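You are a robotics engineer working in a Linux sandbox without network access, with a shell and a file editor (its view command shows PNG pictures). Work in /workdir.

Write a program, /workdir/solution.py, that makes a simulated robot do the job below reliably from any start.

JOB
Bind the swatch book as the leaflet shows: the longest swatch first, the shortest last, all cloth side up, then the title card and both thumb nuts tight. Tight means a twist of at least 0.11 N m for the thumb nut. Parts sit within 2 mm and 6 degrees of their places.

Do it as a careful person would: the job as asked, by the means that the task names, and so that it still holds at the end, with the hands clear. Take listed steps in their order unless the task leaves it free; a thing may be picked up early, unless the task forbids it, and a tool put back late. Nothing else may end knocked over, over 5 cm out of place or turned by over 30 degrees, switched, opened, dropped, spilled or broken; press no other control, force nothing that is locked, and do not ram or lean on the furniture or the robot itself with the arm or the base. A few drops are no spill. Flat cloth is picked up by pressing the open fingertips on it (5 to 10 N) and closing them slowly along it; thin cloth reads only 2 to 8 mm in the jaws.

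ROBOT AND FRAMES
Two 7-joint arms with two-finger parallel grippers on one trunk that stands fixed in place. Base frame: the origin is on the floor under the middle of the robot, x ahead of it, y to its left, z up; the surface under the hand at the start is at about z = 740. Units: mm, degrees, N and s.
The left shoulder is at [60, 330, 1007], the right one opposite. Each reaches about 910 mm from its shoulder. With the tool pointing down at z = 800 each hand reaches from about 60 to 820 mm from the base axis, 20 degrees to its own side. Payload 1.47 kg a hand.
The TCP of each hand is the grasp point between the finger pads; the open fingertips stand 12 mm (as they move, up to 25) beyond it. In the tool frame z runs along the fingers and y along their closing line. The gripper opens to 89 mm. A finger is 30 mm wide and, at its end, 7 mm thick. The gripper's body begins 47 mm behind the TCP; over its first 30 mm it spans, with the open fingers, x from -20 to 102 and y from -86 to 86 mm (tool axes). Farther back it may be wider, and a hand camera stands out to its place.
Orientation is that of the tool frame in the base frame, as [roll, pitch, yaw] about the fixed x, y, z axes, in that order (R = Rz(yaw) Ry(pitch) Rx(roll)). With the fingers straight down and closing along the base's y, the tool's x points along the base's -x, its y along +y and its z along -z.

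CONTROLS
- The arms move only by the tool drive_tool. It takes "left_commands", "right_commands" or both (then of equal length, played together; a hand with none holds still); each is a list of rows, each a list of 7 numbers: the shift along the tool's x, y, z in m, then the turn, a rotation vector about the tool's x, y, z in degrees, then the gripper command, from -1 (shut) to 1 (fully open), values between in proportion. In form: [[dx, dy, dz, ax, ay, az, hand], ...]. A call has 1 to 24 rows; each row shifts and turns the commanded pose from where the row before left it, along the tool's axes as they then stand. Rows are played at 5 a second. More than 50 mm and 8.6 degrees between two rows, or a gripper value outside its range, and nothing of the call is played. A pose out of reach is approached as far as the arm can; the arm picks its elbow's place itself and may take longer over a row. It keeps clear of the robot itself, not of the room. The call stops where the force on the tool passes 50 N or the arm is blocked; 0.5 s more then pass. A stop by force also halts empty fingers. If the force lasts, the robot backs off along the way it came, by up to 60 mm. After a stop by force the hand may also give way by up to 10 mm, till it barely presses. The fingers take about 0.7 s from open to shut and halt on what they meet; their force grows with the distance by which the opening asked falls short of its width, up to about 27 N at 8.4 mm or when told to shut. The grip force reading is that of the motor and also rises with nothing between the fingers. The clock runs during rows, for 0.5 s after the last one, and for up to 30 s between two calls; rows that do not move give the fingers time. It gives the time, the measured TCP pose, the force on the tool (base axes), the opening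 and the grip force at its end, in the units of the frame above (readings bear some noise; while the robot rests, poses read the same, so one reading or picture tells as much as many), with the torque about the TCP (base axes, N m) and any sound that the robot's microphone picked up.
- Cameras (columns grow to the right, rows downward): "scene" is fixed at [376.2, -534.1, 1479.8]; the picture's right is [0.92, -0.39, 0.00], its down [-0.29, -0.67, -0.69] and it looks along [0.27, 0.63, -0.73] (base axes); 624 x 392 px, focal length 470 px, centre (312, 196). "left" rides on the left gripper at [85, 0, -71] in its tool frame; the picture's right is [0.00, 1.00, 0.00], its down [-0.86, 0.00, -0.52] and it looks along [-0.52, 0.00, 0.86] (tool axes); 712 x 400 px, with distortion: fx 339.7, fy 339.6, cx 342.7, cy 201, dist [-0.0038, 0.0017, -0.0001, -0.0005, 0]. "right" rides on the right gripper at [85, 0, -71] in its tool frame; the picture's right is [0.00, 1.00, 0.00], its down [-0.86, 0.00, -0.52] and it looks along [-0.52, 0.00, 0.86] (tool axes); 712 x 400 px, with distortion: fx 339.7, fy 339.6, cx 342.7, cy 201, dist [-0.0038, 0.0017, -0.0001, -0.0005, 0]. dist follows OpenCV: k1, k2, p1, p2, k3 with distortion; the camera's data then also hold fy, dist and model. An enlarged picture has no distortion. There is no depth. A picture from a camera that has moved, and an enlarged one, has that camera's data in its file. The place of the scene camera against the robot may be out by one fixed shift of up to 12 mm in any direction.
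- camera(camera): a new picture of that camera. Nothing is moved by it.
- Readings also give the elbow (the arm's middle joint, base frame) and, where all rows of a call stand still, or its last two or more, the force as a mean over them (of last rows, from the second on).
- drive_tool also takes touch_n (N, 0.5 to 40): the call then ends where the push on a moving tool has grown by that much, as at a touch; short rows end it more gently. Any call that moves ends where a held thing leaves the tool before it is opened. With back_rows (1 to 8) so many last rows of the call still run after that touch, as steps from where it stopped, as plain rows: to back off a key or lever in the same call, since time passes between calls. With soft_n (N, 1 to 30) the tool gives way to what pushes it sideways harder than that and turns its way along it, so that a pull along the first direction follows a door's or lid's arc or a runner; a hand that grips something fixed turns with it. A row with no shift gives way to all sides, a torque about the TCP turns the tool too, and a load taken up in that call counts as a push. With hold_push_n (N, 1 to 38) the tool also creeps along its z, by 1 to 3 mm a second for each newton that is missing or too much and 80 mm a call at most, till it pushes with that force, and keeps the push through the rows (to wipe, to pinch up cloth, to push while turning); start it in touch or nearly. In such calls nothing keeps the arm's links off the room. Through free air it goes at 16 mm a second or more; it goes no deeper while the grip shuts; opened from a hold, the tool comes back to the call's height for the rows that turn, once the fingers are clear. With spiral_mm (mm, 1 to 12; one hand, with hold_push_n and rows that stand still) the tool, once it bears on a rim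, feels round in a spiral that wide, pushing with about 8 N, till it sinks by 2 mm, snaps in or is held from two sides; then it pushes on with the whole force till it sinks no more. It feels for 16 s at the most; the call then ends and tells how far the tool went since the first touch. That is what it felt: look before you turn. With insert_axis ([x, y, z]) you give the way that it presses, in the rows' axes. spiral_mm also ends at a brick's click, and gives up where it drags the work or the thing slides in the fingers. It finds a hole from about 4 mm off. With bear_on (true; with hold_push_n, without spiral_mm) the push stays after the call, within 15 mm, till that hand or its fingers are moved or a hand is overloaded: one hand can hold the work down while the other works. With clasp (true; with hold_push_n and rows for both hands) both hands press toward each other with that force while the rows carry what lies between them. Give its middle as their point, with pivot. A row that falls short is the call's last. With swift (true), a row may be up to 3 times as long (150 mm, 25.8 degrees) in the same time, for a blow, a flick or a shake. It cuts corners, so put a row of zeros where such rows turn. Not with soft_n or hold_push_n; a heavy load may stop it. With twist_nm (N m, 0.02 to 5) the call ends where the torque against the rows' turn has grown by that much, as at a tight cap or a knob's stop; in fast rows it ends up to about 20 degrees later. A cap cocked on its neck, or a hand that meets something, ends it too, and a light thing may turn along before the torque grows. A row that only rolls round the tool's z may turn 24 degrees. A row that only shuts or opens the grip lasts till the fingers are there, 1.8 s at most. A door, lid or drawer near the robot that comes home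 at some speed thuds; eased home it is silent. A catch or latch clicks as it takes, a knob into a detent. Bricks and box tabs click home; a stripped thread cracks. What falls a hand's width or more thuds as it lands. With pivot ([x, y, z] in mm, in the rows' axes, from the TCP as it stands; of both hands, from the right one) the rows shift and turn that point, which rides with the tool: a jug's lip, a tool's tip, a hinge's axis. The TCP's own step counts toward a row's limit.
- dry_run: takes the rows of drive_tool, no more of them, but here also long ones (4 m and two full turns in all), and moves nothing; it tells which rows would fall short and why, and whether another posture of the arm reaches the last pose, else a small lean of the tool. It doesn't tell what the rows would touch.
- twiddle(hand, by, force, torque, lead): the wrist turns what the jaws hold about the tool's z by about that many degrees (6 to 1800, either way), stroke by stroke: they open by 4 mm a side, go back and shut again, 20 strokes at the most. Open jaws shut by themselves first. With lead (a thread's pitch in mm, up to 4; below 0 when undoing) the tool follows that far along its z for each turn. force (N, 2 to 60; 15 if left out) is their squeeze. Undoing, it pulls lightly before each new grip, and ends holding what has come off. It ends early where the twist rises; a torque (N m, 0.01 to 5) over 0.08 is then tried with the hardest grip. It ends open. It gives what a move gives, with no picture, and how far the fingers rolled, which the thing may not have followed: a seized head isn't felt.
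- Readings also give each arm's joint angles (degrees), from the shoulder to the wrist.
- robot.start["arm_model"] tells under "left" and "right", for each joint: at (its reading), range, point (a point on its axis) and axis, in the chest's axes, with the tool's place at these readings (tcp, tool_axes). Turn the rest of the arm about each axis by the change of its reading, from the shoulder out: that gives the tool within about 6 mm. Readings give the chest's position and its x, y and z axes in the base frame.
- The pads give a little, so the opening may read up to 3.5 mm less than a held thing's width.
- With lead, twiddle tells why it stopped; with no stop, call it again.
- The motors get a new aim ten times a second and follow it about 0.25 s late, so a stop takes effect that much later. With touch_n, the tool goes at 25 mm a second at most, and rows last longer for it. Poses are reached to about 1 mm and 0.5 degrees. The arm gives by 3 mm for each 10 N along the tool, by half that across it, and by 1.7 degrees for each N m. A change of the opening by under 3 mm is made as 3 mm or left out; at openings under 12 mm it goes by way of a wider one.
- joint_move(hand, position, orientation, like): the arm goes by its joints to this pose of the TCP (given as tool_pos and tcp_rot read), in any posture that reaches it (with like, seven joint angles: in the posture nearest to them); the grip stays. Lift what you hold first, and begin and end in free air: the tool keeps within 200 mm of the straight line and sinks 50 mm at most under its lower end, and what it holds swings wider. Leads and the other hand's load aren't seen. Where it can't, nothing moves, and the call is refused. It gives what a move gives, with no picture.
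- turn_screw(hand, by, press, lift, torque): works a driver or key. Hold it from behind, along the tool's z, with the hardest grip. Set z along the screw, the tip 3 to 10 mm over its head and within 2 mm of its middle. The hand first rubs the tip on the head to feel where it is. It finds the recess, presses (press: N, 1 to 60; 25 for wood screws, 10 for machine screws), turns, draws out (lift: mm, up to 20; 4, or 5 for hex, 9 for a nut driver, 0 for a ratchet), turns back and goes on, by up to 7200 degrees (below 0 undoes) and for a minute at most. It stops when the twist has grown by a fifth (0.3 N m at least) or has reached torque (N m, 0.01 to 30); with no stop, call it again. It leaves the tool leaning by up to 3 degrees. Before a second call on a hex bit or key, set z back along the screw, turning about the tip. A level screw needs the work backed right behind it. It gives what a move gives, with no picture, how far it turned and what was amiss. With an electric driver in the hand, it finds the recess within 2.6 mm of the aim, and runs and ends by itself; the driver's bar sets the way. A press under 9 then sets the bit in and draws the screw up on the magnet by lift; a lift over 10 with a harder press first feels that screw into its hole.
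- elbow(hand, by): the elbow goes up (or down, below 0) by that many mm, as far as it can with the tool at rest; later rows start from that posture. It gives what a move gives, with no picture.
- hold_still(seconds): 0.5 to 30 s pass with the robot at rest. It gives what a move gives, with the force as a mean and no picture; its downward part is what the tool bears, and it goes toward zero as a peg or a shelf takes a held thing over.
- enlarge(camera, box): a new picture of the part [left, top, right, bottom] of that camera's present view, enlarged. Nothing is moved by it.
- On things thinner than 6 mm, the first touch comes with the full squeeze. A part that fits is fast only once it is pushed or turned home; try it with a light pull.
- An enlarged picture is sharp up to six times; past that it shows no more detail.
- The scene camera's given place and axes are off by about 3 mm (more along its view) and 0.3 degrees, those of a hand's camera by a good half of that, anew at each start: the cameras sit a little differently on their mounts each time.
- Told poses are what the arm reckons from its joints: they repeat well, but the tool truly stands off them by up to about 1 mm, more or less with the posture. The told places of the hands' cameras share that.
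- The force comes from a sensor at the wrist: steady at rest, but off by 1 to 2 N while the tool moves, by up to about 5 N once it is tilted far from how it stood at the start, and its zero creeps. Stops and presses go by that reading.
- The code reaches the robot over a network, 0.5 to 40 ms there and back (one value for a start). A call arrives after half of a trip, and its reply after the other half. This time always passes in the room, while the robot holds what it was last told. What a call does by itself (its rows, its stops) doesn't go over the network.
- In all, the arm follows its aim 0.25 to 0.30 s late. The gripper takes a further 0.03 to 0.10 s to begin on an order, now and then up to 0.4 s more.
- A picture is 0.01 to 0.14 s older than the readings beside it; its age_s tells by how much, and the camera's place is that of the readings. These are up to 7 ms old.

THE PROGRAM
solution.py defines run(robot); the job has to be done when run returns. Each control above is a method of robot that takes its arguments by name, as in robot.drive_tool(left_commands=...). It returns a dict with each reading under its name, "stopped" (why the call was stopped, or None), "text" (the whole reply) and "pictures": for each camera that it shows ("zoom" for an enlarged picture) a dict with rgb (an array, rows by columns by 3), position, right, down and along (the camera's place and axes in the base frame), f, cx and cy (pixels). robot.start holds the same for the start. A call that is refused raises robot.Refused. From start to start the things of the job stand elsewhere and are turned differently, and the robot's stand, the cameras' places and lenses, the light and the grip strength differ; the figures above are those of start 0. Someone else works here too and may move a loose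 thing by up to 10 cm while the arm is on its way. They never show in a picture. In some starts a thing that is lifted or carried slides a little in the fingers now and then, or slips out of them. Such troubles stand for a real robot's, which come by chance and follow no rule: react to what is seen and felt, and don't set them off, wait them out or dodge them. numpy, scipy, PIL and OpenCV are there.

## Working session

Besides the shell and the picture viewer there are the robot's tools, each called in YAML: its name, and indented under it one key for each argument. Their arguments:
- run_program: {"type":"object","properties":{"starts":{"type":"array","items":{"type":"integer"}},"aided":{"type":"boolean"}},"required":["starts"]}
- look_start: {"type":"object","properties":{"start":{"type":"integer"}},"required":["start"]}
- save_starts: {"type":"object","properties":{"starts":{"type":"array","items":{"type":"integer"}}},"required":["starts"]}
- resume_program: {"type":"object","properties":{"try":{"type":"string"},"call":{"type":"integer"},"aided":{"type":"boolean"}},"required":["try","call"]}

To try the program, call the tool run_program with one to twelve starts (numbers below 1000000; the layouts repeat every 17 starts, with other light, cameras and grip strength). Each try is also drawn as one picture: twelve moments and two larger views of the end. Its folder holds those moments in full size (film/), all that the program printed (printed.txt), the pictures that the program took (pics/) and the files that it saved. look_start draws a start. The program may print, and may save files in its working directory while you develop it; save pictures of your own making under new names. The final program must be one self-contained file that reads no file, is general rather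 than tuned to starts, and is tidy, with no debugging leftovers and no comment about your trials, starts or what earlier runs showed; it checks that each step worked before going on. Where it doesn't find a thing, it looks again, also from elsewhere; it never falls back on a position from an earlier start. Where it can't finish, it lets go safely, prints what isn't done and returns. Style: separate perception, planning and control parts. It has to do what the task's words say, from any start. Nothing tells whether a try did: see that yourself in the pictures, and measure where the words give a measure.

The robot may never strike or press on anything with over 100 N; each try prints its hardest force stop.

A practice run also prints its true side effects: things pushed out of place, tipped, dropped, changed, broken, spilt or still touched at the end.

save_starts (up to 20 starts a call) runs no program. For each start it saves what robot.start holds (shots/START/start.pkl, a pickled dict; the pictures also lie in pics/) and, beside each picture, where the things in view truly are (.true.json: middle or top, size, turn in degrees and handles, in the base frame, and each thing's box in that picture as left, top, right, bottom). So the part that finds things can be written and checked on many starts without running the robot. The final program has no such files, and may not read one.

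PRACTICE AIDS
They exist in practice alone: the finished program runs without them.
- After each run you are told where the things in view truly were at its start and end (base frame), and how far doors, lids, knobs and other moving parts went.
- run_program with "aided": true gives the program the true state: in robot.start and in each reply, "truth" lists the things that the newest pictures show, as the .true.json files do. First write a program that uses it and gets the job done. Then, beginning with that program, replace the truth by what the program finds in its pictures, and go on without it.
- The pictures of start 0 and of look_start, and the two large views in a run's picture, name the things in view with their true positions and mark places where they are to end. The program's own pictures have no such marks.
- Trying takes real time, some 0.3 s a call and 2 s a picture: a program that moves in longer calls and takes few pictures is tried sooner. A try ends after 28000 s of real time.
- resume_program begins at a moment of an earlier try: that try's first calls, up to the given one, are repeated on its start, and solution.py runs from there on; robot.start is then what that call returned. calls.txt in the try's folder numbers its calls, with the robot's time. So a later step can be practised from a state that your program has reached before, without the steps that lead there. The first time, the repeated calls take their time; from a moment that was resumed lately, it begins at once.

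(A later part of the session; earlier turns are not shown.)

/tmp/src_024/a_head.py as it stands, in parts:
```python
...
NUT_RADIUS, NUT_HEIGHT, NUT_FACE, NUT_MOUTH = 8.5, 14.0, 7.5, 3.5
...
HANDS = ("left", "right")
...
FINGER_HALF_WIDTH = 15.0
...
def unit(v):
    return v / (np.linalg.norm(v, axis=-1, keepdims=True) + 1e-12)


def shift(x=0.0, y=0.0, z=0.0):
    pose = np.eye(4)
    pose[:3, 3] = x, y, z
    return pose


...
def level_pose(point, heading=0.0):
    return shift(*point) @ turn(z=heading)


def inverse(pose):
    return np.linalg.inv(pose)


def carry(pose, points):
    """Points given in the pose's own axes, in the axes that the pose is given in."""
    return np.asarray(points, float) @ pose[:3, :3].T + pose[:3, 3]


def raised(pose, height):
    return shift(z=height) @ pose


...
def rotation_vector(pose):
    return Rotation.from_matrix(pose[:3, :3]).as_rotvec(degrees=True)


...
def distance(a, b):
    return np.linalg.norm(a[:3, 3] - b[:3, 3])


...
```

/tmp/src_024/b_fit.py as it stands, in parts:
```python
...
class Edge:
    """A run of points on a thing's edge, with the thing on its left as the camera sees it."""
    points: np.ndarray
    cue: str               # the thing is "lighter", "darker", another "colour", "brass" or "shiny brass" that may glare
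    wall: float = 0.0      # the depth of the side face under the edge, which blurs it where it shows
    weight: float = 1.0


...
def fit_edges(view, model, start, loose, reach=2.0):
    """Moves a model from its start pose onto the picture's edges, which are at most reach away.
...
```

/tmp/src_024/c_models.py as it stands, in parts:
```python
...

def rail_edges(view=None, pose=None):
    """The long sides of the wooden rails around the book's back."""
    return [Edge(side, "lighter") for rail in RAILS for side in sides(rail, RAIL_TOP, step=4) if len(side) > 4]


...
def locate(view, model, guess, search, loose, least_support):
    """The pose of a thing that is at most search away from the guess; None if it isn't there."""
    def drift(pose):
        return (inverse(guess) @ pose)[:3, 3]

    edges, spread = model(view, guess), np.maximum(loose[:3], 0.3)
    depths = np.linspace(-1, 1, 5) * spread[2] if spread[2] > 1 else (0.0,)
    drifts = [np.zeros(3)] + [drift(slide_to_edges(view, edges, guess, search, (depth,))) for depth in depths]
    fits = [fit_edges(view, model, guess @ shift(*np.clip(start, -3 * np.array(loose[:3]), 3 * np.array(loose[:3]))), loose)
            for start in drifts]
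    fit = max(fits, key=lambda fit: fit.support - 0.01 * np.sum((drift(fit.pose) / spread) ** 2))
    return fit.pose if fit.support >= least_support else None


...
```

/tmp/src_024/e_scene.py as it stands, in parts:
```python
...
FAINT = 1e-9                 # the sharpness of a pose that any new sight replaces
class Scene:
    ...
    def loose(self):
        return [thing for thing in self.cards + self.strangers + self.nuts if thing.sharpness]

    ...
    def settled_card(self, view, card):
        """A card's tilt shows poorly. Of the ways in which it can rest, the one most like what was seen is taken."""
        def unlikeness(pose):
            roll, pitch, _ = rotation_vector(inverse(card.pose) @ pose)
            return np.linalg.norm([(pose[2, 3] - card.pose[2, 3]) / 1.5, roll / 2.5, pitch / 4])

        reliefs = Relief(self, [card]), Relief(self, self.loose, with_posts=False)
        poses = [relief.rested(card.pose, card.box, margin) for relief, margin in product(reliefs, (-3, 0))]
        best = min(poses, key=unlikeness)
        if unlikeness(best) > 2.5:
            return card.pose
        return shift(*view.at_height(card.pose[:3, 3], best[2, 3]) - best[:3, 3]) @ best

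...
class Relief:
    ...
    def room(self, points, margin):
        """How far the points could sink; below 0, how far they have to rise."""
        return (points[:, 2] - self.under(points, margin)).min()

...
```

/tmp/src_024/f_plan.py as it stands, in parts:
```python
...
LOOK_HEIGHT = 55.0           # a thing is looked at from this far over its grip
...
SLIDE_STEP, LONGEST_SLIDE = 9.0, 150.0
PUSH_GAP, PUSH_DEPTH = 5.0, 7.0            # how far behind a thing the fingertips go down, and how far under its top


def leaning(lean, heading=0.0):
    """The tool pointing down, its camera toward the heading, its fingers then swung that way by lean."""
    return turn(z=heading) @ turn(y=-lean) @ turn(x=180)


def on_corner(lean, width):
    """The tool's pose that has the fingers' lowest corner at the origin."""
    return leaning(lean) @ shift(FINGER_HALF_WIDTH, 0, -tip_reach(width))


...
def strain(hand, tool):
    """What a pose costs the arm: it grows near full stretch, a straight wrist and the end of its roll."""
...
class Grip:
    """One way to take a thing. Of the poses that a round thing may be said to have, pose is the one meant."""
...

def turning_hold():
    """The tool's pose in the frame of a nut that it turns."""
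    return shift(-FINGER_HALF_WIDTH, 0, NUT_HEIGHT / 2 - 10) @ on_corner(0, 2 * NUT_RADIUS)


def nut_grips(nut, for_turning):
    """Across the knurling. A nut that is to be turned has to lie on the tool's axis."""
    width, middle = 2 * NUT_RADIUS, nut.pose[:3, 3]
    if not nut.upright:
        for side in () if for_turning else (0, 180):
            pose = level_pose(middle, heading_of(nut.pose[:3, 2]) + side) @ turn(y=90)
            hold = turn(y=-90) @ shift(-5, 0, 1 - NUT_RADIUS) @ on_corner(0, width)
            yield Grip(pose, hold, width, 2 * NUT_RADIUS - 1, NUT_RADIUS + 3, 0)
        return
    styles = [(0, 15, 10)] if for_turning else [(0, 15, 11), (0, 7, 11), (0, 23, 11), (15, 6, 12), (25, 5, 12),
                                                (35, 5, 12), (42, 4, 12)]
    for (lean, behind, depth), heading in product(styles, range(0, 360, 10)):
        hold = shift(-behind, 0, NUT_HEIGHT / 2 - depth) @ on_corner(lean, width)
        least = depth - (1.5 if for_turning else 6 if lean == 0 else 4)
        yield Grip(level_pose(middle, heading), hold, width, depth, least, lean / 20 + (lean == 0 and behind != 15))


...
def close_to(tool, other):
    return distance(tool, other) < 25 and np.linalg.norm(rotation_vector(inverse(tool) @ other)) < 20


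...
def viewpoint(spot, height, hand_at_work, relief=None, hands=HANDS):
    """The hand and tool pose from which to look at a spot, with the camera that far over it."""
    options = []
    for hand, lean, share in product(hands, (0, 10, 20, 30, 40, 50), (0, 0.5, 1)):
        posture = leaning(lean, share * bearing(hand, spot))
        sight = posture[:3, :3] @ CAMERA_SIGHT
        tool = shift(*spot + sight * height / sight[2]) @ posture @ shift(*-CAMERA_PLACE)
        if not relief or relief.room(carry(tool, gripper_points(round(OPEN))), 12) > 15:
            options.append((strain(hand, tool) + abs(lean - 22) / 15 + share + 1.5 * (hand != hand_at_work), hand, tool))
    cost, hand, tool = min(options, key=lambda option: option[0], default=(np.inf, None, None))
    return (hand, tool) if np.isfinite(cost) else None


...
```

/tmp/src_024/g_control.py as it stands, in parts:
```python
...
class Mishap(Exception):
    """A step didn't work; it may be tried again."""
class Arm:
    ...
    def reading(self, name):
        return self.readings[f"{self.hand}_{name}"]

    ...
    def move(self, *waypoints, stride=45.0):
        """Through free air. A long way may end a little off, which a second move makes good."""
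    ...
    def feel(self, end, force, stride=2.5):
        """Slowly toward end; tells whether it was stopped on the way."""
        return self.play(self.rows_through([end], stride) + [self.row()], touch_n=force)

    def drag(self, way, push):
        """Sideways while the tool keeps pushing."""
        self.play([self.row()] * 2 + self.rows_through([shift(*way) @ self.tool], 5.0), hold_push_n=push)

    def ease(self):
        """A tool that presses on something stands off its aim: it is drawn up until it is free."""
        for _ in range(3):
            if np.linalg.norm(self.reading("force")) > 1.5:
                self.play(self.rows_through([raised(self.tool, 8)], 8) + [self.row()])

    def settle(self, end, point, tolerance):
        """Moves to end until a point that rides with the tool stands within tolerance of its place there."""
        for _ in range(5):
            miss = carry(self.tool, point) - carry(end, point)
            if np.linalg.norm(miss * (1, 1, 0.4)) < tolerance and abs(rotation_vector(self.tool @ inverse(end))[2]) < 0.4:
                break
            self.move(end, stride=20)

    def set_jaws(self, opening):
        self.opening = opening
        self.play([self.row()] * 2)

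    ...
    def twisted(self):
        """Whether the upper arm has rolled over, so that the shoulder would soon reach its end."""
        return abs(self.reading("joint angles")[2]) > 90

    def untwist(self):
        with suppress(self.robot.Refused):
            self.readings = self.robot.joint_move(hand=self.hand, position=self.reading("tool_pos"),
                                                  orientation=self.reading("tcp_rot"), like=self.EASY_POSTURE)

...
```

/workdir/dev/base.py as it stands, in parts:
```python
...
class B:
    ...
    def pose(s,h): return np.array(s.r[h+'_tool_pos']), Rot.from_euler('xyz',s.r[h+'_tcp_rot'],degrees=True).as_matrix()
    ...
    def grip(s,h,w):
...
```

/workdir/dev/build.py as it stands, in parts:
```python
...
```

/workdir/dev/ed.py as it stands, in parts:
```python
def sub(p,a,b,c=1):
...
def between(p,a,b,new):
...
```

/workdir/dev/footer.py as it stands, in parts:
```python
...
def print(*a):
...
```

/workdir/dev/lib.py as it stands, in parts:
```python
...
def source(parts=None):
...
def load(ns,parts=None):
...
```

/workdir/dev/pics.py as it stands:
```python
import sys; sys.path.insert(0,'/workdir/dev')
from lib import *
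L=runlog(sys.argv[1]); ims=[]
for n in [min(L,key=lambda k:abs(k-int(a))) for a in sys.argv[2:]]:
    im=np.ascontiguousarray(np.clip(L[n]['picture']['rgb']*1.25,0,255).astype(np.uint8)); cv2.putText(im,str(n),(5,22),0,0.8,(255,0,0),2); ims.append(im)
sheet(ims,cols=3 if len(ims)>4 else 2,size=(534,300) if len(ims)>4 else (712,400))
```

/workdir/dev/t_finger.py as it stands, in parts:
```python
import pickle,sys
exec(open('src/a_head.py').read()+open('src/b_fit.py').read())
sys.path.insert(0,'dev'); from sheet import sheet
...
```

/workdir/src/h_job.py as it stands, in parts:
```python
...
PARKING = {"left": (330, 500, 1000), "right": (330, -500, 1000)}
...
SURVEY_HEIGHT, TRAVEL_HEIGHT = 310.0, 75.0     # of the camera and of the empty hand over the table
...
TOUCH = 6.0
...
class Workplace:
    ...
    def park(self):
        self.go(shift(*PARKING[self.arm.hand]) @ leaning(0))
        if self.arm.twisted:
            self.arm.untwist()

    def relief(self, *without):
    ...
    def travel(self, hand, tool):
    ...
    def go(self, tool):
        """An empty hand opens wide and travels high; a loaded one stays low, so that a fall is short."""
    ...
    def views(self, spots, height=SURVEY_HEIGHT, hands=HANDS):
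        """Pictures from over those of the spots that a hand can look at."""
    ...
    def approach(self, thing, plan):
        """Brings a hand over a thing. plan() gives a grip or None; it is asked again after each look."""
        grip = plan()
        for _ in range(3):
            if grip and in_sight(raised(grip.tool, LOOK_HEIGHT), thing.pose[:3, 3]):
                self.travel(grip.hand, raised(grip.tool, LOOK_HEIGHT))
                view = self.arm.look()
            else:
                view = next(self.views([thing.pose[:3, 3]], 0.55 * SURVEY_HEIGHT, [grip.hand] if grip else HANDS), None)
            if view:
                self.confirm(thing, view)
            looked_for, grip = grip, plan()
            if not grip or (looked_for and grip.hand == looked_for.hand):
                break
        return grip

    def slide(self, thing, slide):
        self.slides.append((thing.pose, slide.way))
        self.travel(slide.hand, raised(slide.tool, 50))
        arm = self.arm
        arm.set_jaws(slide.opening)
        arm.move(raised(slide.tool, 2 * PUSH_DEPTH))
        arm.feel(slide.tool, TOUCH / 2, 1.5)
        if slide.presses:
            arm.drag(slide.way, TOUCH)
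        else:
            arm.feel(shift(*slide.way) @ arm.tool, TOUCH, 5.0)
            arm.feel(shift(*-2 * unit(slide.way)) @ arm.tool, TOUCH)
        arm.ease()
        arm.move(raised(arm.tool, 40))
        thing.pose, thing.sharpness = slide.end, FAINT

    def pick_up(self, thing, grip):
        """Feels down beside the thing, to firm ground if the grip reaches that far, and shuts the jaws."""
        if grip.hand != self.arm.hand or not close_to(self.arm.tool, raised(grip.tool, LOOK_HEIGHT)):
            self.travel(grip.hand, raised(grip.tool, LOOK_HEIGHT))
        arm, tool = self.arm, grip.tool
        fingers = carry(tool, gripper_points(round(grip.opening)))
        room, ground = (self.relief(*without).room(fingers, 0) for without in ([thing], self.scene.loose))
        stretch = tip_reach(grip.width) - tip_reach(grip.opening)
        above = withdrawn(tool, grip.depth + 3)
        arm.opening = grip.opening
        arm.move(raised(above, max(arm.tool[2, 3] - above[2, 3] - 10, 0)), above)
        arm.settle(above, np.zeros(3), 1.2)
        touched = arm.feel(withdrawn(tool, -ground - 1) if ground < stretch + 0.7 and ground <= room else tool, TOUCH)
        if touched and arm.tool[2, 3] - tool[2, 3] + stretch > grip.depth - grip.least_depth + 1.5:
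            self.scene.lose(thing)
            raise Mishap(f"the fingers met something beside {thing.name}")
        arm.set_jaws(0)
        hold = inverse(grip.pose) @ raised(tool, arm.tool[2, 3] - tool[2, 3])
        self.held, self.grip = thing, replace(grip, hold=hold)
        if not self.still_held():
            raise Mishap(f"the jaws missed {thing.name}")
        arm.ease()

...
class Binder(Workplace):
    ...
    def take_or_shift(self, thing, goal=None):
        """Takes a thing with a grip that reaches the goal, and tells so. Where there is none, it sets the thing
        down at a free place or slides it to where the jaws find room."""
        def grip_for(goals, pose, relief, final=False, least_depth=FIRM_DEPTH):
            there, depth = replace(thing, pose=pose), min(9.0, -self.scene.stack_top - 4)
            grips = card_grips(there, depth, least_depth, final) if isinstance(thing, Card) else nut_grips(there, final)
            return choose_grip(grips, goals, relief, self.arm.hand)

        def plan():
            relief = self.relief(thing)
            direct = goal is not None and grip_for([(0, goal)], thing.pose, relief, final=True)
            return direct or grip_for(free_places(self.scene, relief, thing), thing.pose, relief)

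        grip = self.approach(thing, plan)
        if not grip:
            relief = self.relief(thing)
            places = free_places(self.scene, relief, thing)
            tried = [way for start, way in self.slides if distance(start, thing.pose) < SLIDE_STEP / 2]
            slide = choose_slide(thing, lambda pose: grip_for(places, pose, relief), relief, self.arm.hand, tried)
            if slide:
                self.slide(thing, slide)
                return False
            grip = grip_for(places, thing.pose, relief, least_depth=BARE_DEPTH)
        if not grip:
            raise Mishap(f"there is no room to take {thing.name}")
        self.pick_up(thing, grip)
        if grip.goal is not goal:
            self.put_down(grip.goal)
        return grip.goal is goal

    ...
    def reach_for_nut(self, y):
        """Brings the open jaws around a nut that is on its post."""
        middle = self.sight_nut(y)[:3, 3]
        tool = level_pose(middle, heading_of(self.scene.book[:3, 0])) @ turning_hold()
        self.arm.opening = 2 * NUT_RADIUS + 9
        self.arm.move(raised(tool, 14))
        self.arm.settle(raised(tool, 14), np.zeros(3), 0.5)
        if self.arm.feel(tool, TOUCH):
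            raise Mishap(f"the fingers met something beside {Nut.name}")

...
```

```bash
cd /workdir && python - <<'E'
import sys; sys.path.insert(0,'dev')
from ed import *
# shoulder posture
sub('g_control.py','''        """Whether the upper arm has rolled over, so that the shoulder would soon reach its end."""
        return abs(self.reading("joint angles")[2]) > 90

    def untwist(self):
''','''        """Whether the upper arm has rolled over, so that the shoulder would soon reach its end."""
        shoulder, _, upper_arm = np.abs(self.reading("joint angles")[:3])
        return shoulder > 115 or upper_arm > 90

    def untwist(self):
        """Brings the elbow up over the line to the hand. The hand swings meanwhile, so it needs room."""
''')
sub('h_job.py','''        self.go(shift(*PARKING[self.arm.hand]) @ leaning(0))
        if self.arm.twisted:
            self.arm.untwist()
''','''        self.go(shift(*PARKING[self.arm.hand]) @ leaning(0))
        self.arm.untwist()
''')
sub('h_job.py','''        if grip.hand != self.arm.hand or not close_to(self.arm.tool, raised(grip.tool, LOOK_HEIGHT)):
            self.travel(grip.hand, raised(grip.tool, LOOK_HEIGHT))
''','''        lookout = raised(grip.tool, LOOK_HEIGHT)
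        if grip.hand != self.arm.hand or self.arm.twisted or not close_to(self.arm.tool, lookout):
            self.travel(grip.hand, lookout)
''')
# a push that is blocked
between('h_job.py','    def slide(self, thing, slide):','    def pick_up(','''    def slide(self, thing, slide):
        """Slides a thing along. Where it sticks, that way isn't tried again."""
        self.slides.append((thing.pose, slide.way))
        self.travel(slide.hand, raised(slide.tool, 50))
        arm, ahead, stuck = self.arm, unit(slide.way), False
        arm.set_jaws(slide.opening)
        arm.move(raised(slide.tool, 2 * PUSH_DEPTH))
        arm.feel(slide.tool, TOUCH / 2, 1.5)
        if slide.presses:
            arm.drag(slide.way, TOUCH)
        else:
            stuck = arm.feel(shift(*slide.way) @ arm.tool, 0.7 * TOUCH, 3.0)
            arm.feel(shift(*-2 * ahead) @ arm.tool, TOUCH)
        short = np.linalg.norm(slide.way) - (arm.tool - slide.tool)[:3, 3] @ ahead if stuck else 0
        thing.pose, thing.sharpness = shift(*-short * ahead) @ slide.end, FAINT
        arm.ease()
        arm.move(raised(arm.tool, 40))
        if stuck:
            self.slides.append((thing.pose, slide.way))
            raise Mishap(f"{thing.name} stuck on its way")

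''')
sub('h_job.py','distance(start, thing.pose) < SLIDE_STEP / 2]','distance(start, thing.pose) < 0.8 * SLIDE_STEP]')
sub('e_scene.py','product(reliefs, (-3, 0))]','product(reliefs, (-5, -3, 0))]')
# one description of the turning grip
sub('f_plan.py','''    styles = [(0, 15, 10)] if for_turning else [(0, 15, 11), (0, 7, 11), (0, 23, 11), (15, 6, 12), (25, 5, 12),
                                                (35, 5, 12), (42, 4, 12)]
    for (lean, behind, depth), heading in product(styles, range(0, 360, 10)):
        hold = shift(-behind, 0, NUT_HEIGHT / 2 - depth) @ on_corner(lean, width)
        least = depth - (1.5 if for_turning else 6 if lean == 0 else 4)
        yield Grip(level_pose(middle, heading), hold, width, depth, least, lean / 20 + (lean == 0 and behind != 15))
''','''    for (lean, behind, depth), heading in product([TURNING_STYLE] if for_turning else NUT_STYLES, range(0, 360, 10)):
        least = depth - (1.5 if for_turning else 6 if lean == 0 else 4)
        yield Grip(level_pose(middle, heading), nut_hold(lean, behind, depth), width, depth, least,
                   lean / 20 + (lean == 0 and behind != FINGER_HALF_WIDTH))
''')
sub('f_plan.py','''def turning_hold():
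    """The tool's pose in the frame of a nut that it turns."""
    return shift(-FINGER_HALF_WIDTH, 0, NUT_HEIGHT / 2 - 10) @ on_corner(0, 2 * NUT_RADIUS)
''','''def nut_hold(lean, behind, depth):
    """The tool's pose in the frame of a standing nut, with the fingers' lowest corner that far behind and down."""
    return shift(-behind, 0, NUT_HEIGHT / 2 - depth) @ on_corner(lean, 2 * NUT_RADIUS)
''')
sub('f_plan.py','''PUSH_GAP, PUSH_DEPTH = 5.0, 7.0            # how far behind a thing the fingertips go down, and how far under its top
''','''PUSH_GAP, PUSH_DEPTH = 5.0, 7.0            # how far behind a thing the fingertips go down, and how far under its top
TURNING_STYLE = (0, FINGER_HALF_WIDTH, 10)                 # ways to hold a nut: (lean, behind, depth)
NUT_STYLES = ((0, FINGER_HALF_WIDTH, 11), (0, 7, 11), (0, 23, 11), (15, 6, 12), (25, 5, 12), (35, 5, 12), (42, 4, 12))
''')
sub('h_job.py','@ turning_hold()','@ nut_hold(*TURNING_STYLE)')
# long lines
sub('b_fit.py','''    cue: str               # the thing is "lighter", "darker", another "colour", "brass" or "shiny brass" that may glare''',
 '''    cue: str               # the thing is "lighter", "darker", another "colour", "brass" or glaring "shiny brass"''')
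sub('c_models.py','''    fits = [fit_edges(view, model, guess @ shift(*np.clip(start, -3 * np.array(loose[:3]), 3 * np.array(loose[:3]))), loose)
            for start in drifts]
''','''    most = 3 * np.array(loose[:3])
    fits = [fit_edges(view, model, guess @ shift(*np.clip(start, -most, most)), loose) for start in drifts]
''')
sub('g_control.py','''            miss = carry(self.tool, point) - carry(end, point)
            if np.linalg.norm(miss * (1, 1, 0.4)) < tolerance and abs(rotation_vector(self.tool @ inverse(end))[2]) < 0.4:
''','''            miss, askew = carry(self.tool, point) - carry(end, point), rotation_vector(self.tool @ inverse(end))[2]
            if np.linalg.norm(miss * (1, 1, 0.4)) < tolerance and abs(askew) < 0.4:
''')
sub('f_plan.py','''            options.append((strain(hand, tool) + abs(lean - 22) / 15 + share + 1.5 * (hand != hand_at_work), hand, tool))
''','''            cost = strain(hand, tool) + abs(lean - 22) / 15 + share + 1.5 * (hand != hand_at_work)
            options.append((cost, hand, tool))
''')
sub('h_job.py','''                view = next(self.views([thing.pose[:3, 3]], 0.55 * SURVEY_HEIGHT, [grip.hand] if grip else HANDS), None)
''','''                hands = [grip.hand] if grip else HANDS
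                view = next(self.views([thing.pose[:3, 3]], 0.55 * SURVEY_HEIGHT, hands), None)
''')
E
awk 'length>119{print FILENAME": "FNR": "length}' src/*.py
python - <<'E'
import ast,sys,re
sys.path.insert(0,'/workdir/dev')
from lib import source
src=source(); tree=ast.parse(src)
names=set()
for n in ast.walk(tree):
    if isinstance(n,(ast.FunctionDef,ast.ClassDef)): names.add(n.name)
    if isinstance(n,ast.Name) and isinstance(n.ctx,ast.Store) and n.id.isupper(): names.add(n.id)
    if isinstance(n,ast.alias): names.add((n.asname or n.name))
    if isinstance(n,ast.Attribute) and isinstance(n.ctx,ast.Store): names.add(n.attr)
for k in sorted(names):
    if len(re.findall(r'\b'+re.escape(k)+r'\b',src))<2: print('unused',k)
# unused locals / args
for f in ast.walk(tree):
    if isinstance(f,ast.FunctionDef):
        st={n.id for n in ast.walk(f) if isinstance(n,ast.Name) and isinstance(n.ctx,ast.Store)}|{a.arg for a in f.args.args}
        ld={n.id for n in ast.walk(f) if isinstance(n,ast.Name) and isinstance(n.ctx,ast.Load)}
        u=st-ld-{'_','self'}
        if u: print(f.name,u)
E
```

```text
src/h_job.py: 290: 120
rail_edges {'view', 'pose'}
```

```bash
cd /workdir && python - <<'E'
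import sys; sys.path.insert(0,'dev')
from ed import *
sub('c_models.py','def rail_edges(view=None, pose=None):','def rail_edges(*_):')
E
grep -n "rail_edges" src/*.py; sed -n 290p src/h_job.py; timeout 500 python dev/t_plan.py 2>&1 | tail -8 | cut -c1-200; python dev/build.py dev/x_drop.py
```

```text
src/c_models.py:88:def rail_edges(*_):
src/d_find.py:145:        pose = locate(view, rail_edges, guess, 5, (5, 5, 0.2, 0.1, 0.1, 3), 0.75)
src/h_job.py:94:                pose = locate(view, rail_edges, scene.book, 2, (1, 1, 0.2, 0.1, 0.1, 0.5), 0.55)
            grips = card_grips(there, depth, least_depth, final) if isinstance(thing, Card) else nut_grips(there, final)
13 [664. 184.] 198:l6/d9.0/o14/c0.4 182:l6/d9.0/o14/c0.4 166:l6/d9.0/o14/c0.4 150:l12/d9.0/o14/c4.5 134:l6/d9.0/o14/c0.4 118:l6/d9.0/o14/c0.4 102:l6/d9.0/o14/c0.4 86:l0/d9.0/o14/c0.9 70:l6/d9.0/o14/c0
     nuts [ 584. -323.] -- relay r0/d11.0/o14/c2.0 [ 474. -216.  756.] | [ 851. -104.] -- relay r35/d12.0/o14/c6.8 [634. -66. 756.]
14 [714. 284.] 198:l12/d9.0/o14/c0.2 182:l12/d9.0/o14/c0.2 166:l6/d9.0/o14/c0.4 150:l12/d9.0/o14/c0.9 134:l6/d9.0/o14/c0.4 118:l12/d9.0/o14/c0.2 102:l12/d9.0/o14/c0.2 86:l6/d9.0/o14/c0.5 70:l12/d9.0/o
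     nuts [796. -49.] -- relay r25/d12.0/o14/c3.8 [684.  59. 756.] | [ 650. -174.] -- relay r0/d11.0/o14/c1.6 [604. -91. 756.]
15 [714. 184.] 198:l12/d9.0/o14/c0.2 182:l12/d9.0/o14/c0.2 166:l6/d9.0/o14/c0.4 150:l24/d9.0/o14/c7.5 134:l12/d9.0/o14/c0.2 118:l12/d9.0/o14/c0.3 102:l12/d9.0/o14/c0.2 86:l6/d9.0/o14/c0.8 70:l12/d9.0/
     nuts [ 853. -101.] -- relay r35/d12.0/o14/c6.8 [684.   9. 756.] | [ 717. -284.] -- relay r0/d11.0/o14/c2.4 [ 524. -191.  756.]
16 [664. 184.] 198:l6/d9.0/o14/c0.4 182:l6/d9.0/o14/c0.4 166:l6/d9.0/o14/c0.4 150:l12/d9.0/o14/c4.5 134:l6/d9.0/o14/c0.4 118:l6/d9.0/o14/c0.4 102:l6/d9.0/o14/c0.4 86:l0/d9.0/o14/c0.9 70:l6/d9.0/o14/c0
     nuts [457.  40.] l0/d10.0/o14/c0.0 | [ 666. -225.] -- relay r0/d11.0/o14/c1.8 [ 574. -141.  756.]
2076 lines
```

run_program:
  starts: [2,13,15,16]
  aided: true

```text
start 2: the program ran to its end; ended at 805 s after 351 calls; force stops 0; side effects: none; picture: runs/026_start2/film.png
truly, at the start (base frame, mm): red swatch middle [584.0, -68.0, 758.0], turned -88.0 degrees; green swatch middle [592.0, 426.0, 758.0], turned -91.0 degrees; cream swatch middle [590.0, 244.0, 758.0], turned -89.0 degrees; blue swatch middle [578.0, -247.0, 758.0], turned -88.0 degrees; yellow swatch middle [576.0, 25.0, 758.0], turned -91.0 degrees; purple swatch middle [574.0, 514.0, 758.0], turned -89.0 degrees; teal swatch middle [572.0, -157.0, 758.0], turned -88.0 degrees; orange swatch middle [525.0, 335.0, 758.0], turned -91.0 degrees; pink swatch middle [663.0, 334.0, 758.0], turned -89.0 degrees; title card middle [712.0, 24.0, 758.0], turned -90.0 degrees; thumb nut middle [669.0, -289.0, 756.0], turned -101.0 degrees; thumb nut middle [587.0, -295.0, 756.0], turned -107.0 degrees; book back middle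 [578.0, 134.0, 770.0], turned -90.0 degrees; swatch work board middle [609.0, 134.0, 748.0], turned -90.0 degrees
truly, at the end (base frame, mm): red swatch middle [579.0, 134.0, 754.0], turned -89.0 degrees; green swatch middle [586.0, 134.0, 757.0], turned -89.0 degrees; cream swatch middle [594.0, 134.0, 760.0], turned -90.0 degrees; blue swatch middle [602.0, 135.0, 763.0], turned -90.0 degrees; yellow swatch middle [611.0, 134.0, 766.0], turned -89.0 degrees; purple swatch middle [618.0, 134.0, 769.0], turned -90.0 degrees; teal swatch middle [627.0, 134.0, 772.0], turned -90.0 degrees; orange swatch middle [635.0, 134.0, 775.0], turned -90.0 degrees; pink swatch middle [642.0, 134.0, 778.0], turned -89.0 degrees; title card middle [652.0, 134.0, 781.0], turned -89.0 degrees; thumb nut middle [664.0, 117.0, 790.0], turned -3.0 degrees; thumb nut middle [664.0, 153.0, 790.0], turned -95.0 degrees
END 351 calls | #31 DROP 198; #58 left hand lost its load; #116 DROP 134; #210 DROP tit; #261 DROP ; #316 DROP

start 13: the program ran to its end; ended at 863 s after 404 calls; force stops 0; side effects: none; picture: runs/026_start13/film.png
truly, at the start (base frame, mm): red swatch middle [584.0, -18.0, 758.0], turned -88.0 degrees; green swatch middle [592.0, 476.0, 758.0], turned -91.0 degrees; cream swatch middle [590.0, 294.0, 758.0], turned -89.0 degrees; blue swatch middle [578.0, -197.0, 758.0], turned -88.0 degrees; yellow swatch middle [576.0, 75.0, 758.0], turned -91.0 degrees; purple swatch middle [574.0, 564.0, 758.0], turned -89.0 degrees; teal swatch middle [572.0, -107.0, 758.0], turned -88.0 degrees; orange swatch middle [525.0, 385.0, 758.0], turned -91.0 degrees; pink swatch middle [663.0, 384.0, 758.0], turned -89.0 degrees; title card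 middle [712.0, 74.0, 758.0], turned -90.0 degrees; thumb nut middle [584.0, -323.0, 747.0], turned -37.0 degrees; thumb nut middle [851.0, -104.0, 747.0], turned 167.0 degrees; book back middle [578.0, 184.0, 770.0], turned -90.0 degrees; swatch work board middle [609.0, 184.0, 748.0], turned -90.0 degrees
truly, at the end (base frame, mm): red swatch middle [579.0, 184.0, 754.0], turned -90.0 degrees; green swatch middle [586.0, 183.0, 757.0], turned -89.0 degrees; cream swatch middle [595.0, 184.0, 760.0], turned -90.0 degrees; blue swatch middle [603.0, 183.0, 763.0], turned -89.0 degrees; yellow swatch middle [610.0, 183.0, 766.0], turned -89.0 degrees; purple swatch middle [619.0, 185.0, 769.0], turned -90.0 degrees; teal swatch middle [627.0, 184.0, 772.0], turned -89.0 degrees; orange swatch middle [635.0, 184.0, 775.0], turned -90.0 degrees; pink swatch middle [643.0, 184.0, 778.0], turned -90.0 degrees; title card middle [652.0, 184.0, 781.0], turned -90.0 degrees; thumb nut middle [663.0, 203.0, 790.0], turned 13.0 degrees; thumb nut middle [664.0, 167.0, 790.0], turned 61.0 degrees
END 404 calls | #31 DROP 198; #45 DROP 198; #99 DROP 166; #154 DROP 150; #234 DROP 86 ; #316 DROP ; #347 DROP ; #371 DROP

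start 15: the program ran to its end; ended at 895 s after 439 calls; force stops 0; side effects: none; picture: runs/026_start15/film.png
truly, at the start (base frame, mm): red swatch middle [634.0, -18.0, 758.0], turned -88.0 degrees; green swatch middle [642.0, 476.0, 758.0], turned -91.0 degrees; cream swatch middle [640.0, 294.0, 758.0], turned -89.0 degrees; blue swatch middle [628.0, -197.0, 758.0], turned -88.0 degrees; yellow swatch middle [626.0, 75.0, 758.0], turned -91.0 degrees; purple swatch middle [624.0, 564.0, 758.0], turned -89.0 degrees; teal swatch middle [622.0, -107.0, 758.0], turned -88.0 degrees; orange swatch middle [575.0, 385.0, 758.0], turned -91.0 degrees; pink swatch middle [713.0, 384.0, 758.0], turned -89.0 degrees; title card middle [762.0, 74.0, 758.0], turned -90.0 degrees; thumb nut middle [853.0, -101.0, 747.0], turned -136.0 degrees; thumb nut middle [717.0, -284.0, 747.0], turned 172.0 degrees; book back middle [628.0, 184.0, 770.0], turned -90.0 degrees; swatch work board middle [659.0, 184.0, 748.0], turned -90.0 degrees
truly, at the end (base frame, mm): red swatch middle [628.0, 185.0, 754.0], turned -90.0 degrees; green swatch middle [636.0, 185.0, 757.0], turned -90.0 degrees; cream swatch middle [644.0, 185.0, 760.0], turned -90.0 degrees; blue swatch middle [652.0, 185.0, 763.0], turned -90.0 degrees; yellow swatch middle [660.0, 185.0, 766.0], turned -90.0 degrees; purple swatch middle [668.0, 186.0, 769.0], turned -91.0 degrees; teal swatch middle [676.0, 185.0, 772.0], turned -90.0 degrees; orange swatch middle [684.0, 185.0, 775.0], turned -91.0 degrees; pink swatch middle [692.0, 185.0, 778.0], turned -91.0 degrees; title card middle [702.0, 185.0, 781.0], turned -91.0 degrees; thumb nut middle [714.0, 167.0, 790.0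], turned -3.0 degrees; thumb nut middle [714.0, 203.0, 790.0], turned 169.0 degrees
END 439 calls | #45 DROP 182; #70 DROP 182; #114 DROP 166; #127 DROP 166; #231 DROP 86 ; #317 DROP ; #341 DROP ; #394 DROP ; #407 DROP

start 16: the program ran to its end; ended at 585 s after 393 calls; force stops 0; side effects: none; picture: runs/026_start16/film.png
truly, at the start (base frame, mm): red swatch middle [584.0, -18.0, 758.0], turned -88.0 degrees; green swatch middle [592.0, 476.0, 758.0], turned -91.0 degrees; cream swatch middle [590.0, 294.0, 758.0], turned -89.0 degrees; blue swatch middle [578.0, -197.0, 758.0], turned -88.0 degrees; yellow swatch middle [576.0, 75.0, 758.0], turned -91.0 degrees; purple swatch middle [574.0, 564.0, 758.0], turned -89.0 degrees; teal swatch middle [572.0, -107.0, 758.0], turned -88.0 degrees; orange swatch middle [525.0, 385.0, 758.0], turned -91.0 degrees; pink swatch middle [663.0, 384.0, 758.0], turned -89.0 degrees; title card middle [712.0, 74.0, 758.0], turned -90.0 degrees; thumb nut middle [457.0, 40.0, 756.0], turned 32.0 degrees; thumb nut middle [666.0, -225.0, 756.0], turned -102.0 degrees; book back middle [578.0, 184.0, 770.0], turned -90.0 degrees; swatch work board middle [609.0, 184.0, 748.0], turned -90.0 degrees; swatch book leaflet middle [875.0, 184.0, 873.0], turned -89.0 degrees
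truly, at the end (base frame, mm): red swatch middle [579.0, 184.0, 754.0], turned -90.0 degrees; green swatch middle [586.0, 185.0, 757.0], turned -91.0 degrees; cream swatch middle [594.0, 183.0, 760.0], turned -90.0 degrees; blue swatch middle [603.0, 184.0, 763.0], turned -90.0 degrees; yellow swatch middle [610.0, 185.0, 766.0], turned -90.0 degrees; purple swatch middle [618.0, 184.0, 769.0], turned -90.0 degrees; teal swatch middle [626.0, 185.0, 772.0], turned -91.0 degrees; orange swatch middle [635.0, 185.0, 775.0], turned -90.0 degrees; pink swatch middle [642.0, 185.0, 778.0], turned -90.0 degrees; title card middle [638.0, 139.0, 768.0], turned -92.0 degrees; thumb nut middle [457.0, 40.0, 756.0], turned 32.0 degrees
Not done, because the title card is no longer where it was. Left to do: bind the title card, make the right nut tight, make the left nut tight.
END 393 calls | #45 DROP 182; #109 DROP 150; #129 150 mm is no longer where it was; #148 DROP 150; #269 DROP tit; #285 title card is no longer where it was; #299 title card is no longer where it was; #305 title card is no longer where it was; #311 title card is no longer where it was; #317 title card is no longer where it was; #323 title card is no longer where it was; #343 title card is no longer where it was; #357 title card is no longer where it was; #371 title card is no longer where it was; #377 title card is no longer where it was; #391 title card is no longer where it was
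```

```bash
cd /workdir && python dev/build.py && awk '/#26[6-9] /{p=1} /#30[7] /{p=0} p' runs/026_start16/log.txt | cut -c1-230
```

```text
2052 lines
   #266 drive_tool left {'touch_n': 6.0} t402.5 [703.6, 74.2, 777.0] [-180.0, -11.7, 0.2] F [0.1, 0.0, 0.2] w 72.0 q6 [40.8, 20.6]  
   #267 drive_tool left 2 t403.9 [703.6, 74.2, 777.2] [-180.0, -11.7, 0.2] F [0.1, 0.1, 0.1] w 58.0 q6 [40.8, 20.6]  
  = take_or_shift  -> True (0.8s)
> thread Card(52 <723.03 74.57 759.73|0.0 -0.0 -0.1>)
   #268 drive_tool left 8 t406.3 [615.3, 185.2, 819.3] [179.9, -12.0, -0.1] F [0.3, 0.1, 0.3] w 70.0 q6 [29.4, 12.7]  
   #269 drive_tool left 2 t407.9 [615.4, 185.1, 819.2] [179.9, -12.0, -0.1] F [0.3, 0.2, 0.2] w 0.0 q6 [29.4, 12.7]  
FORCED the title card row 7
Trying again: DROP tit.
> recover 
> let_go 
   #270 drive_tool left 2 t409.4 [615.4, 185.2, 819.2] [179.9, -12.0, -0.1] F [0.2, 0.2, 0.2] w 72.0 q6 [29.4, 12.7]  
   #271 drive_tool left 2 t410.4 [615.7, 185.1, 859.4] [179.9, -12.1, -0.1] F [0.3, 0.0, 0.0] w 72.0 q6 [34.9, 13.6]  
   #272 drive_tool left 5 t412.1 [570.1, 184.2, 953.9] [180.0, -20.1, -0.1] F [-0.1, -0.2, 0.0] w 88.8 q6 [35.4, 24.6]  
   #273 camera {'camera': 'left'}
  = locate <664.59 183.66 790.23|0.0 0.0 0.0> 5 [5, 5, 0.20, 0.10, 0.10, 3] 0.75 -> <664.60 185.19 790.11|-0.0 -0.1 0.1> (0.0s)
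    support 0.82
  = find_book 739.73 -> <664.60 185.19 790.11|-0.0 -0.1 0.1> (0.3s)
> bind Card(52 <635.17 185.03 801.73|-0.1 -0.0 -0.1>)
> search . .
   #274 drive_tool left 2 t413.5 [572.1, 184.8, 954.2] [-180.0, -20.0, -0.1] F [0.1, 0.0, 0.2] w 88.8 q6 [35.6, 24.3]  
   #275 camera {'camera': 'left'}
  = find_swatches 759.73 -> [Card(70 <662.63 185.51 779.62|0.2 1.0 0.1>)] (0.4s)
  = find_title 759.73 -> [] (0.4s)
  = find_nuts 755.73 -> [] (0.1s)
   #276 drive_tool left 5 t416.1 [682.6, 185.3, 954.7] [-179.9, -19.9, -0.1] F [0.3, 0.2, 0.2] w 88.8 q6 [40.9, 13.9]  
   #277 camera {'camera': 'left'}
  = find_swatches 759.73 -> [Card(70 <663.11 185.49 779.59|0.1 -0.2 0.1>)] (0.4s)
  = find_title 759.73 -> [] (0.4s)
  = find_nuts 755.73 -> [] (0.2s)
   #278 drive_tool left 6 t419.1 [571.8, 295.5, 953.9] [-180.0, -20.0, -0.1] F [0.4, 0.1, 0.1] w 88.8 q6 [33.4, 7.5]  
   #279 camera {'camera': 'left'}
  = find_swatches 759.73 -> [Card(70 <663.01 185.31 778.48|-0.3 1.0 -0.0>)] (0.3s)
  = find_title 759.73 -> [] (0.4s)
  = find_nuts 755.73 -> [Nut(<457.05 41.25 755.53|0.0 -0.0 -0.0> L1.14)] (0.1s)
   #280 drive_tool left 6 t421.7 [462.6, 184.4, 954.9] [-179.9, -20.1, -0.1] F [0.4, 0.1, 0.2] w 88.8 q6 [37.0, 34.2]  
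   #281 camera {'camera': 'left'}
  = find_swatches 759.73 -> [] (0.1s)
  = find_title 759.73 -> [] (0.4s)
  = find_nuts 755.73 -> [Nut(<456.59 41.11 755.53|-0.0 -0.1 -0.0> L1.15)] (0.1s)
   #282 drive_tool left 6 t424.3 [572.7, 75.8, 953.9] [179.8, -20.1, 0.5] F [0.3, 0.2, 0.1] w 88.8 q6 [39.9, 39.0]  
   #283 camera {'camera': 'left'}
  = find_swatches 759.73 -> [Card(70 <662.40 184.28 783.83|-1.4 2.6 -0.4>)] (0.3s)
  = find_title 759.73 -> [Card(52 <652.66 142.81 759.73|0.0 0.0 -1.0>)] (0.4s)
  = find_nuts 755.73 -> [Nut(<665.31 -223.10 755.53|0.2 -0.0 0.0> L1.08), Nut(<456.97 41.28 755.53|0.0 -0.1 -0.0> L1.14)] (0.1s)
  = search  -> True (4.8s)
STATE 283
> take_or_shift Card(52 <652.66 142.81 759.73|0.0 0.0 -1.0>) <648.03 184.29 790.23|0.0 0.0 -0.1>
   #284 drive_tool left 8 t428.1 [630.2, 142.8, 826.7] [-179.7, -9.8, -0.2] F [0.2, 0.1, 0.1] w 88.8 q6 [36.9, 21.9]  
   #285 camera {'camera': 'left'}
> confirm Card(52 <652.66 142.81 759.73|0.0 0.0 -1.0>) .
  = locate <652.66 142.81 759.73|0.0 0.0 -1.0> 9 [4, 4, 5, 6, 6, 4] 0.75 -> None (0.1s)
    support 0.52
  = find_swatches 759.73 -> [Card(None <662.91 185.37 779.04|1.1 -0.5 -0.4>)] (0.2s)
  = find_title 759.73 -> [] (0.2s)
  = find_nuts 755.73 -> [] (0.5s)
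Trying again: the title card is no longer where it was.
> recover 
   #286 drive_tool left 8 t431.4 [570.1, 184.8, 953.5] [179.9, -20.0, 0.1] F [0.2, 0.0, 0.1] w 88.8 q6 [35.3, 24.8]  
   #287 camera {'camera': 'left'}
  = locate <665.41 185.22 790.23|0.0 0.0 0.0> 5 [5, 5, 0.20, 0.10, 0.10, 3] 0.75 -> <664.64 185.35 790.11|-0.0 -0.1 0.0> (0.0s)
    support 0.86
  = find_book 739.73 -> <664.64 185.35 790.11|-0.0 -0.1 0.0> (0.3s)
> bind Card(52 <652.66 142.81 759.73|0.0 0.0 -1.0>)
> search . .
   #288 drive_tool left 3 t433.0 [589.7, 143.1, 954.6] [179.9, -20.0, 0.1] F [0.3, 0.0, 0.0] w 88.8 q6 [37.5, 29.3]  
   #289 camera {'camera': 'left'}
  = find_swatches 759.73 -> [Card(70 <662.92 185.53 780.15|0.4 -0.8 0.2>)] (0.3s)
  = find_title 759.73 -> [] (0.4s)
  = find_nuts 755.73 -> [Nut(<456.86 41.15 755.53|0.0 -0.1 -0.0> L1.20)] (0.2s)
   #290 drive_tool left 5 t435.6 [700.0, 143.7, 954.2] [179.9, -19.9, 0.1] F [0.4, 0.3, 0.1] w 88.8 q6 [44.2, 22.0]  
   #291 camera {'camera': 'left'}
  = find_swatches 759.73 -> [Card(70 <663.63 185.14 781.93|0.2 -0.7 -0.0>)] (0.8s)
  = find_title 759.73 -> [] (0.4s)
  = find_nuts 755.73 -> [] (0.2s)
   #292 drive_tool left 6 t439.0 [590.3, 254.5, 954.6] [-179.8, -20.0, -0.4] F [0.3, 0.0, 0.0] w 88.8 q6 [34.4, 12.5]  
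   #293 camera {'camera': 'left'}
  = find_swatches 759.73 -> [Card(70 <662.96 186.11 780.97|1.0 -0.0 0.1>)] (0.3s)
  = find_title 759.73 -> [] (0.4s)
  = find_nuts 755.73 -> [] (0.1s)
   #294 drive_tool left 6 t441.8 [479.6, 143.0, 954.0] [-179.8, -20.1, 0.0] F [0.4, 0.2, 0.2] w 88.8 q6 [36.6, 36.0]  
   #295 camera {'camera': 'left'}
  = find_swatches 759.73 -> [] (0.1s)
  = find_title 759.73 -> [] (0.5s)
  = find_nuts 755.73 -> [Nut(<456.84 41.16 755.53|0.1 0.1 -0.0> L1.18)] (0.2s)
   #296 drive_tool left 6 t444.5 [589.9, 33.2, 955.5] [179.8, -20.3, 0.2] F [0.4, 0.1, 0.2] w 88.8 q6 [43.5, 44.6]  
   #297 camera {'camera': 'left'}
  = find_swatches 759.73 -> [Card(70 <662.97 182.73 784.99|-0.8 0.5 -0.0>)] (0.3s)
  = find_title 759.73 -> [Card(52 <653.62 144.08 760.17|9.1 11.9 4.2>)] (0.4s)
  = find_nuts 755.73 -> [Nut(<665.65 -223.28 755.53|0.2 -0.0 0.0> L1.01), Nut(<457.01 41.11 755.53|0.1 -0.1 0.0> L1.18)] (0.1s)
  = search  -> True (5.5s)
STATE 297
> take_or_shift Card(52 <653.62 144.08 760.17|9.1 11.9 4.2>) <648.03 184.29 790.23|0.0 0.0 -0.1>
   #298 drive_tool left 6 t448.0 [631.9, 144.1, 825.8] [179.9, -9.6, -0.1] F [0.3, 0.0, 0.1] w 88.8 q6 [37.4, 25.3]  
   #299 camera {'camera': 'left'}
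> confirm Card(52 <653.62 144.08 760.17|9.1 11.9 4.2>) .
  = locate <653.62 144.08 760.17|9.1 11.9 4.2> 9 [4, 4, 5, 6, 6, 4] 0.75 -> None (0.1s)
    support 0.45
  = find_swatches 759.73 -> [Card(None <663.28 184.78 779.99|1.5 -0.7 -0.7>)] (0.2s)
  = find_title 759.73 -> [] (0.2s)
  = find_nuts 755.73 -> [] (0.5s)
Trying again: the title card is no longer where it was.
> recover 
   #300 drive_tool left 8 t451.4 [568.1, 185.1, 954.5] [-179.8, -20.1, -0.1] F [0.2, 0.0, -0.1] w 88.8 q6 [35.5, 25.0]  
   #301 camera {'camera': 'left'}
  = locate <664.82 186.53 790.23|0.0 0.0 0.0> 5 [5, 5, 0.20, 0.10, 0.10, 3] 0.75 -> <664.52 185.41 790.12|-0.0 -0.1 0.1> (0.0s)
    support 0.82
  = find_book 739.73 -> <664.52 185.41 790.12|-0.0 -0.1 0.1> (0.3s)
> bind Card(52 <653.62 144.08 760.17|9.1 11.9 4.2>)
> search . .
   #302 drive_tool left 3 t453.0 [592.7, 140.2, 954.1] [179.9, -20.2, -0.1] F [0.4, 0.2, 0.2] w 88.8 q6 [37.5, 30.6]  
   #303 camera {'camera': 'left'}
  = find_swatches 759.73 -> [Card(70 <663.07 184.98 782.08|-1.2 -0.5 0.0>)] (0.3s)
  = find_title 759.73 -> [Card(52 <649.71 135.97 766.02|24.4 1.0 -1.4>)] (0.5s)
  = find_nuts 755.73 -> [Nut(<457.12 40.89 755.53|0.0 -0.0 -0.0> L1.23)] (0.1s)
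  = search  -> True (1.0s)
STATE 303
> take_or_shift Card(52 <649.71 135.97 766.02|24.4 1.0 -1.4>) <648.03 184.29 790.23|0.0 0.0 -0.1>
   #304 drive_tool left 6 t456.6 [626.7, 136.1, 826.7] [179.8, -9.9, 0.4] F [0.4, 0.2, 0.1] w 88.8 q6 [36.9, 27.6]  
   #305 camera {'camera': 'left'}
> confirm Card(52 <649.71 135.97 766.02|24.4 1.0 -1.4>) .
  = locate <649.71 135.97 766.02|24.4 1.0 -1.4> 9 [4, 4, 5, 6, 6, 4] 0.75 -> None (0.2s)
    support 0.60
  = find_swatches 759.73 -> [] (0.2s)
  = find_title 759.73 -> [] (0.2s)
  = find_nuts 755.73 -> [] (0.3s)
Trying again: the title card is no longer where it was.
> recover 
   #306 drive_tool left 8 t459.8 [570.2, 184.2, 954.3] [179.8, -19.8, 0.0] F [0.4, 0.1, 0.0] w 88.8 q6 [35.7, 24.4]  
```

```bash
cd /workdir && python dev/pics.py 026_start16 283 285 303 305 && cat dev/lib.py && python - <<'E'
import pickle
L=pickle.load(open('/workdir/runs/026_start16/log.pkl','rb'))
for n,h,p,r,c,t in L:
    if n in (275,285,305,391) and t:
        print(n,[x for x in t if 'title' in x['name']])
E
```

```text
import glob, pickle, sys, json
import numpy as np, cv2
def source(parts=None):
    return ''.join(open(f).read().rstrip('\n')+'\n\n\n' for f in sorted(glob.glob('/workdir/src/*.py')) if parts is None or f.split('/')[-1][0] in parts).rstrip('\n')+'\n'
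def load(ns,parts=None):
    src=source(parts); open('/tmp/sol.py','w').write(src)
    exec(compile(src,'/tmp/sol.py','exec'),ns)
def toolpose(r,h):
    from scipy.spatial.transform import Rotation as R
    T=np.eye(4); T[:3,:3]=R.from_euler('xyz',r[h+'_tcp_rot'],degrees=True).as_matrix(); T[:3,3]=r[h+'_tool_pos']; return T
def sheet(ims,out='/workdir/pics/m.png',cols=2,size=(712,400)):
    ims=[cv2.resize(np.ascontiguousarray(np.clip(i,0,255).astype(np.uint8)),size,interpolation=cv2.INTER_AREA) for i in ims]
    while len(ims)%cols: ims.append(ims[0]*0)
    cv2.imwrite(out,np.vstack([np.hstack(ims[i:i+cols]) for i in range(0,len(ims),cols)])[:,:,::-1])
def dots(im,px,col=(255,0,0),r=1):
    for p in np.reshape(px,(-1,2)):
        if np.all(np.abs(p)<5000): cv2.circle(im,(int(p[0]*8),int(p[1]*8)),int(r*8),col,-1,cv2.LINE_AA,3)
np.set_printoptions(precision=2,suppress=True,linewidth=200)
def runlog(folder):
    out={}
    for e in pickle.load(open(f'/workdir/runs/{folder}/log.pkl','rb')):
        n,h,p,r,place=e[:5]; p=dict(p); p['rgb']=cv2.imdecode(p.pop('jpg'),1)
        out[n]=dict(hand=h,picture=p,readings=r,place=place,truth=e[5] if len(e)>5 else None,tool=e[6] if len(e)>6 else toolpose(r,h),width=r[h+'_width'])
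    return out
def overlay(view,edges_poses,k=1,crop=None):
    im=np.ascontiguousarray(np.clip(view.image[...,:3]*1.3,0,255).astype(np.uint8))
    im=cv2.resize(im,None,fx=k,fy=k,interpolation=cv2.INTER_CUBIC)
    cols=[(255,0,0),(0,255,0),(0,255,255),(255,0,255)]
    for i,(edges,pose) in enumerate(edges_poses):
        for e in edges: dots(im,(view.project(e.points@pose[:3,:3].T+pose[:3,3])+0.5)*k-0.5,cols[i%4],1)
    return im
def scene_at(ns,folder,n):
    S=pickle.load(open(f'/workdir/runs/{folder}/states.pkl','rb')); n=max(k for k in S if k<=n)
    def rich(o):
        if isinstance(o,tuple) and len(o)==2 and o[0] in ('Card','Nut'): return ns[o[0]](**o[1])
        return [rich(a) for a in o] if isinstance(o,list) else o
    sc=ns['Scene'](); vars(sc).update({k:rich(v) for k,v in S[n]['scene'].items()}); return sc
def view_at(ns,L,n):
    e=L[n]; return ns['View'](e['picture'],e['tool'],e['place'],e['width'])
275 [{'name': 'title card', 'centre': [638.0, 139.0, 768.0], 'size': [58.0, 52.0, 3.0], 'yaw': -92.0, 'tilt': 38, 'foot_top_z': [749.0, 788.0]}]
285 [{'name': 'title card', 'centre': [638.0, 139.0, 768.0], 'size': [58.0, 52.0, 3.0], 'yaw': -92.0, 'tilt': 38, 'foot_top_z': [749.0, 788.0]}]
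305 [{'name': 'title card', 'centre': [638.0, 139.0, 768.0], 'size': [58.0, 52.0, 3.0], 'yaw': -92.0, 'tilt': 38, 'foot_top_z': [749.0, 788.0]}]
391 [{'name': 'title card', 'centre': [638.0, 139.0, 768.0], 'size': [58.0, 52.0, 3.0], 'yaw': -92.0, 'tilt': 38, 'foot_top_z': [749.0, 788.0]}]
```

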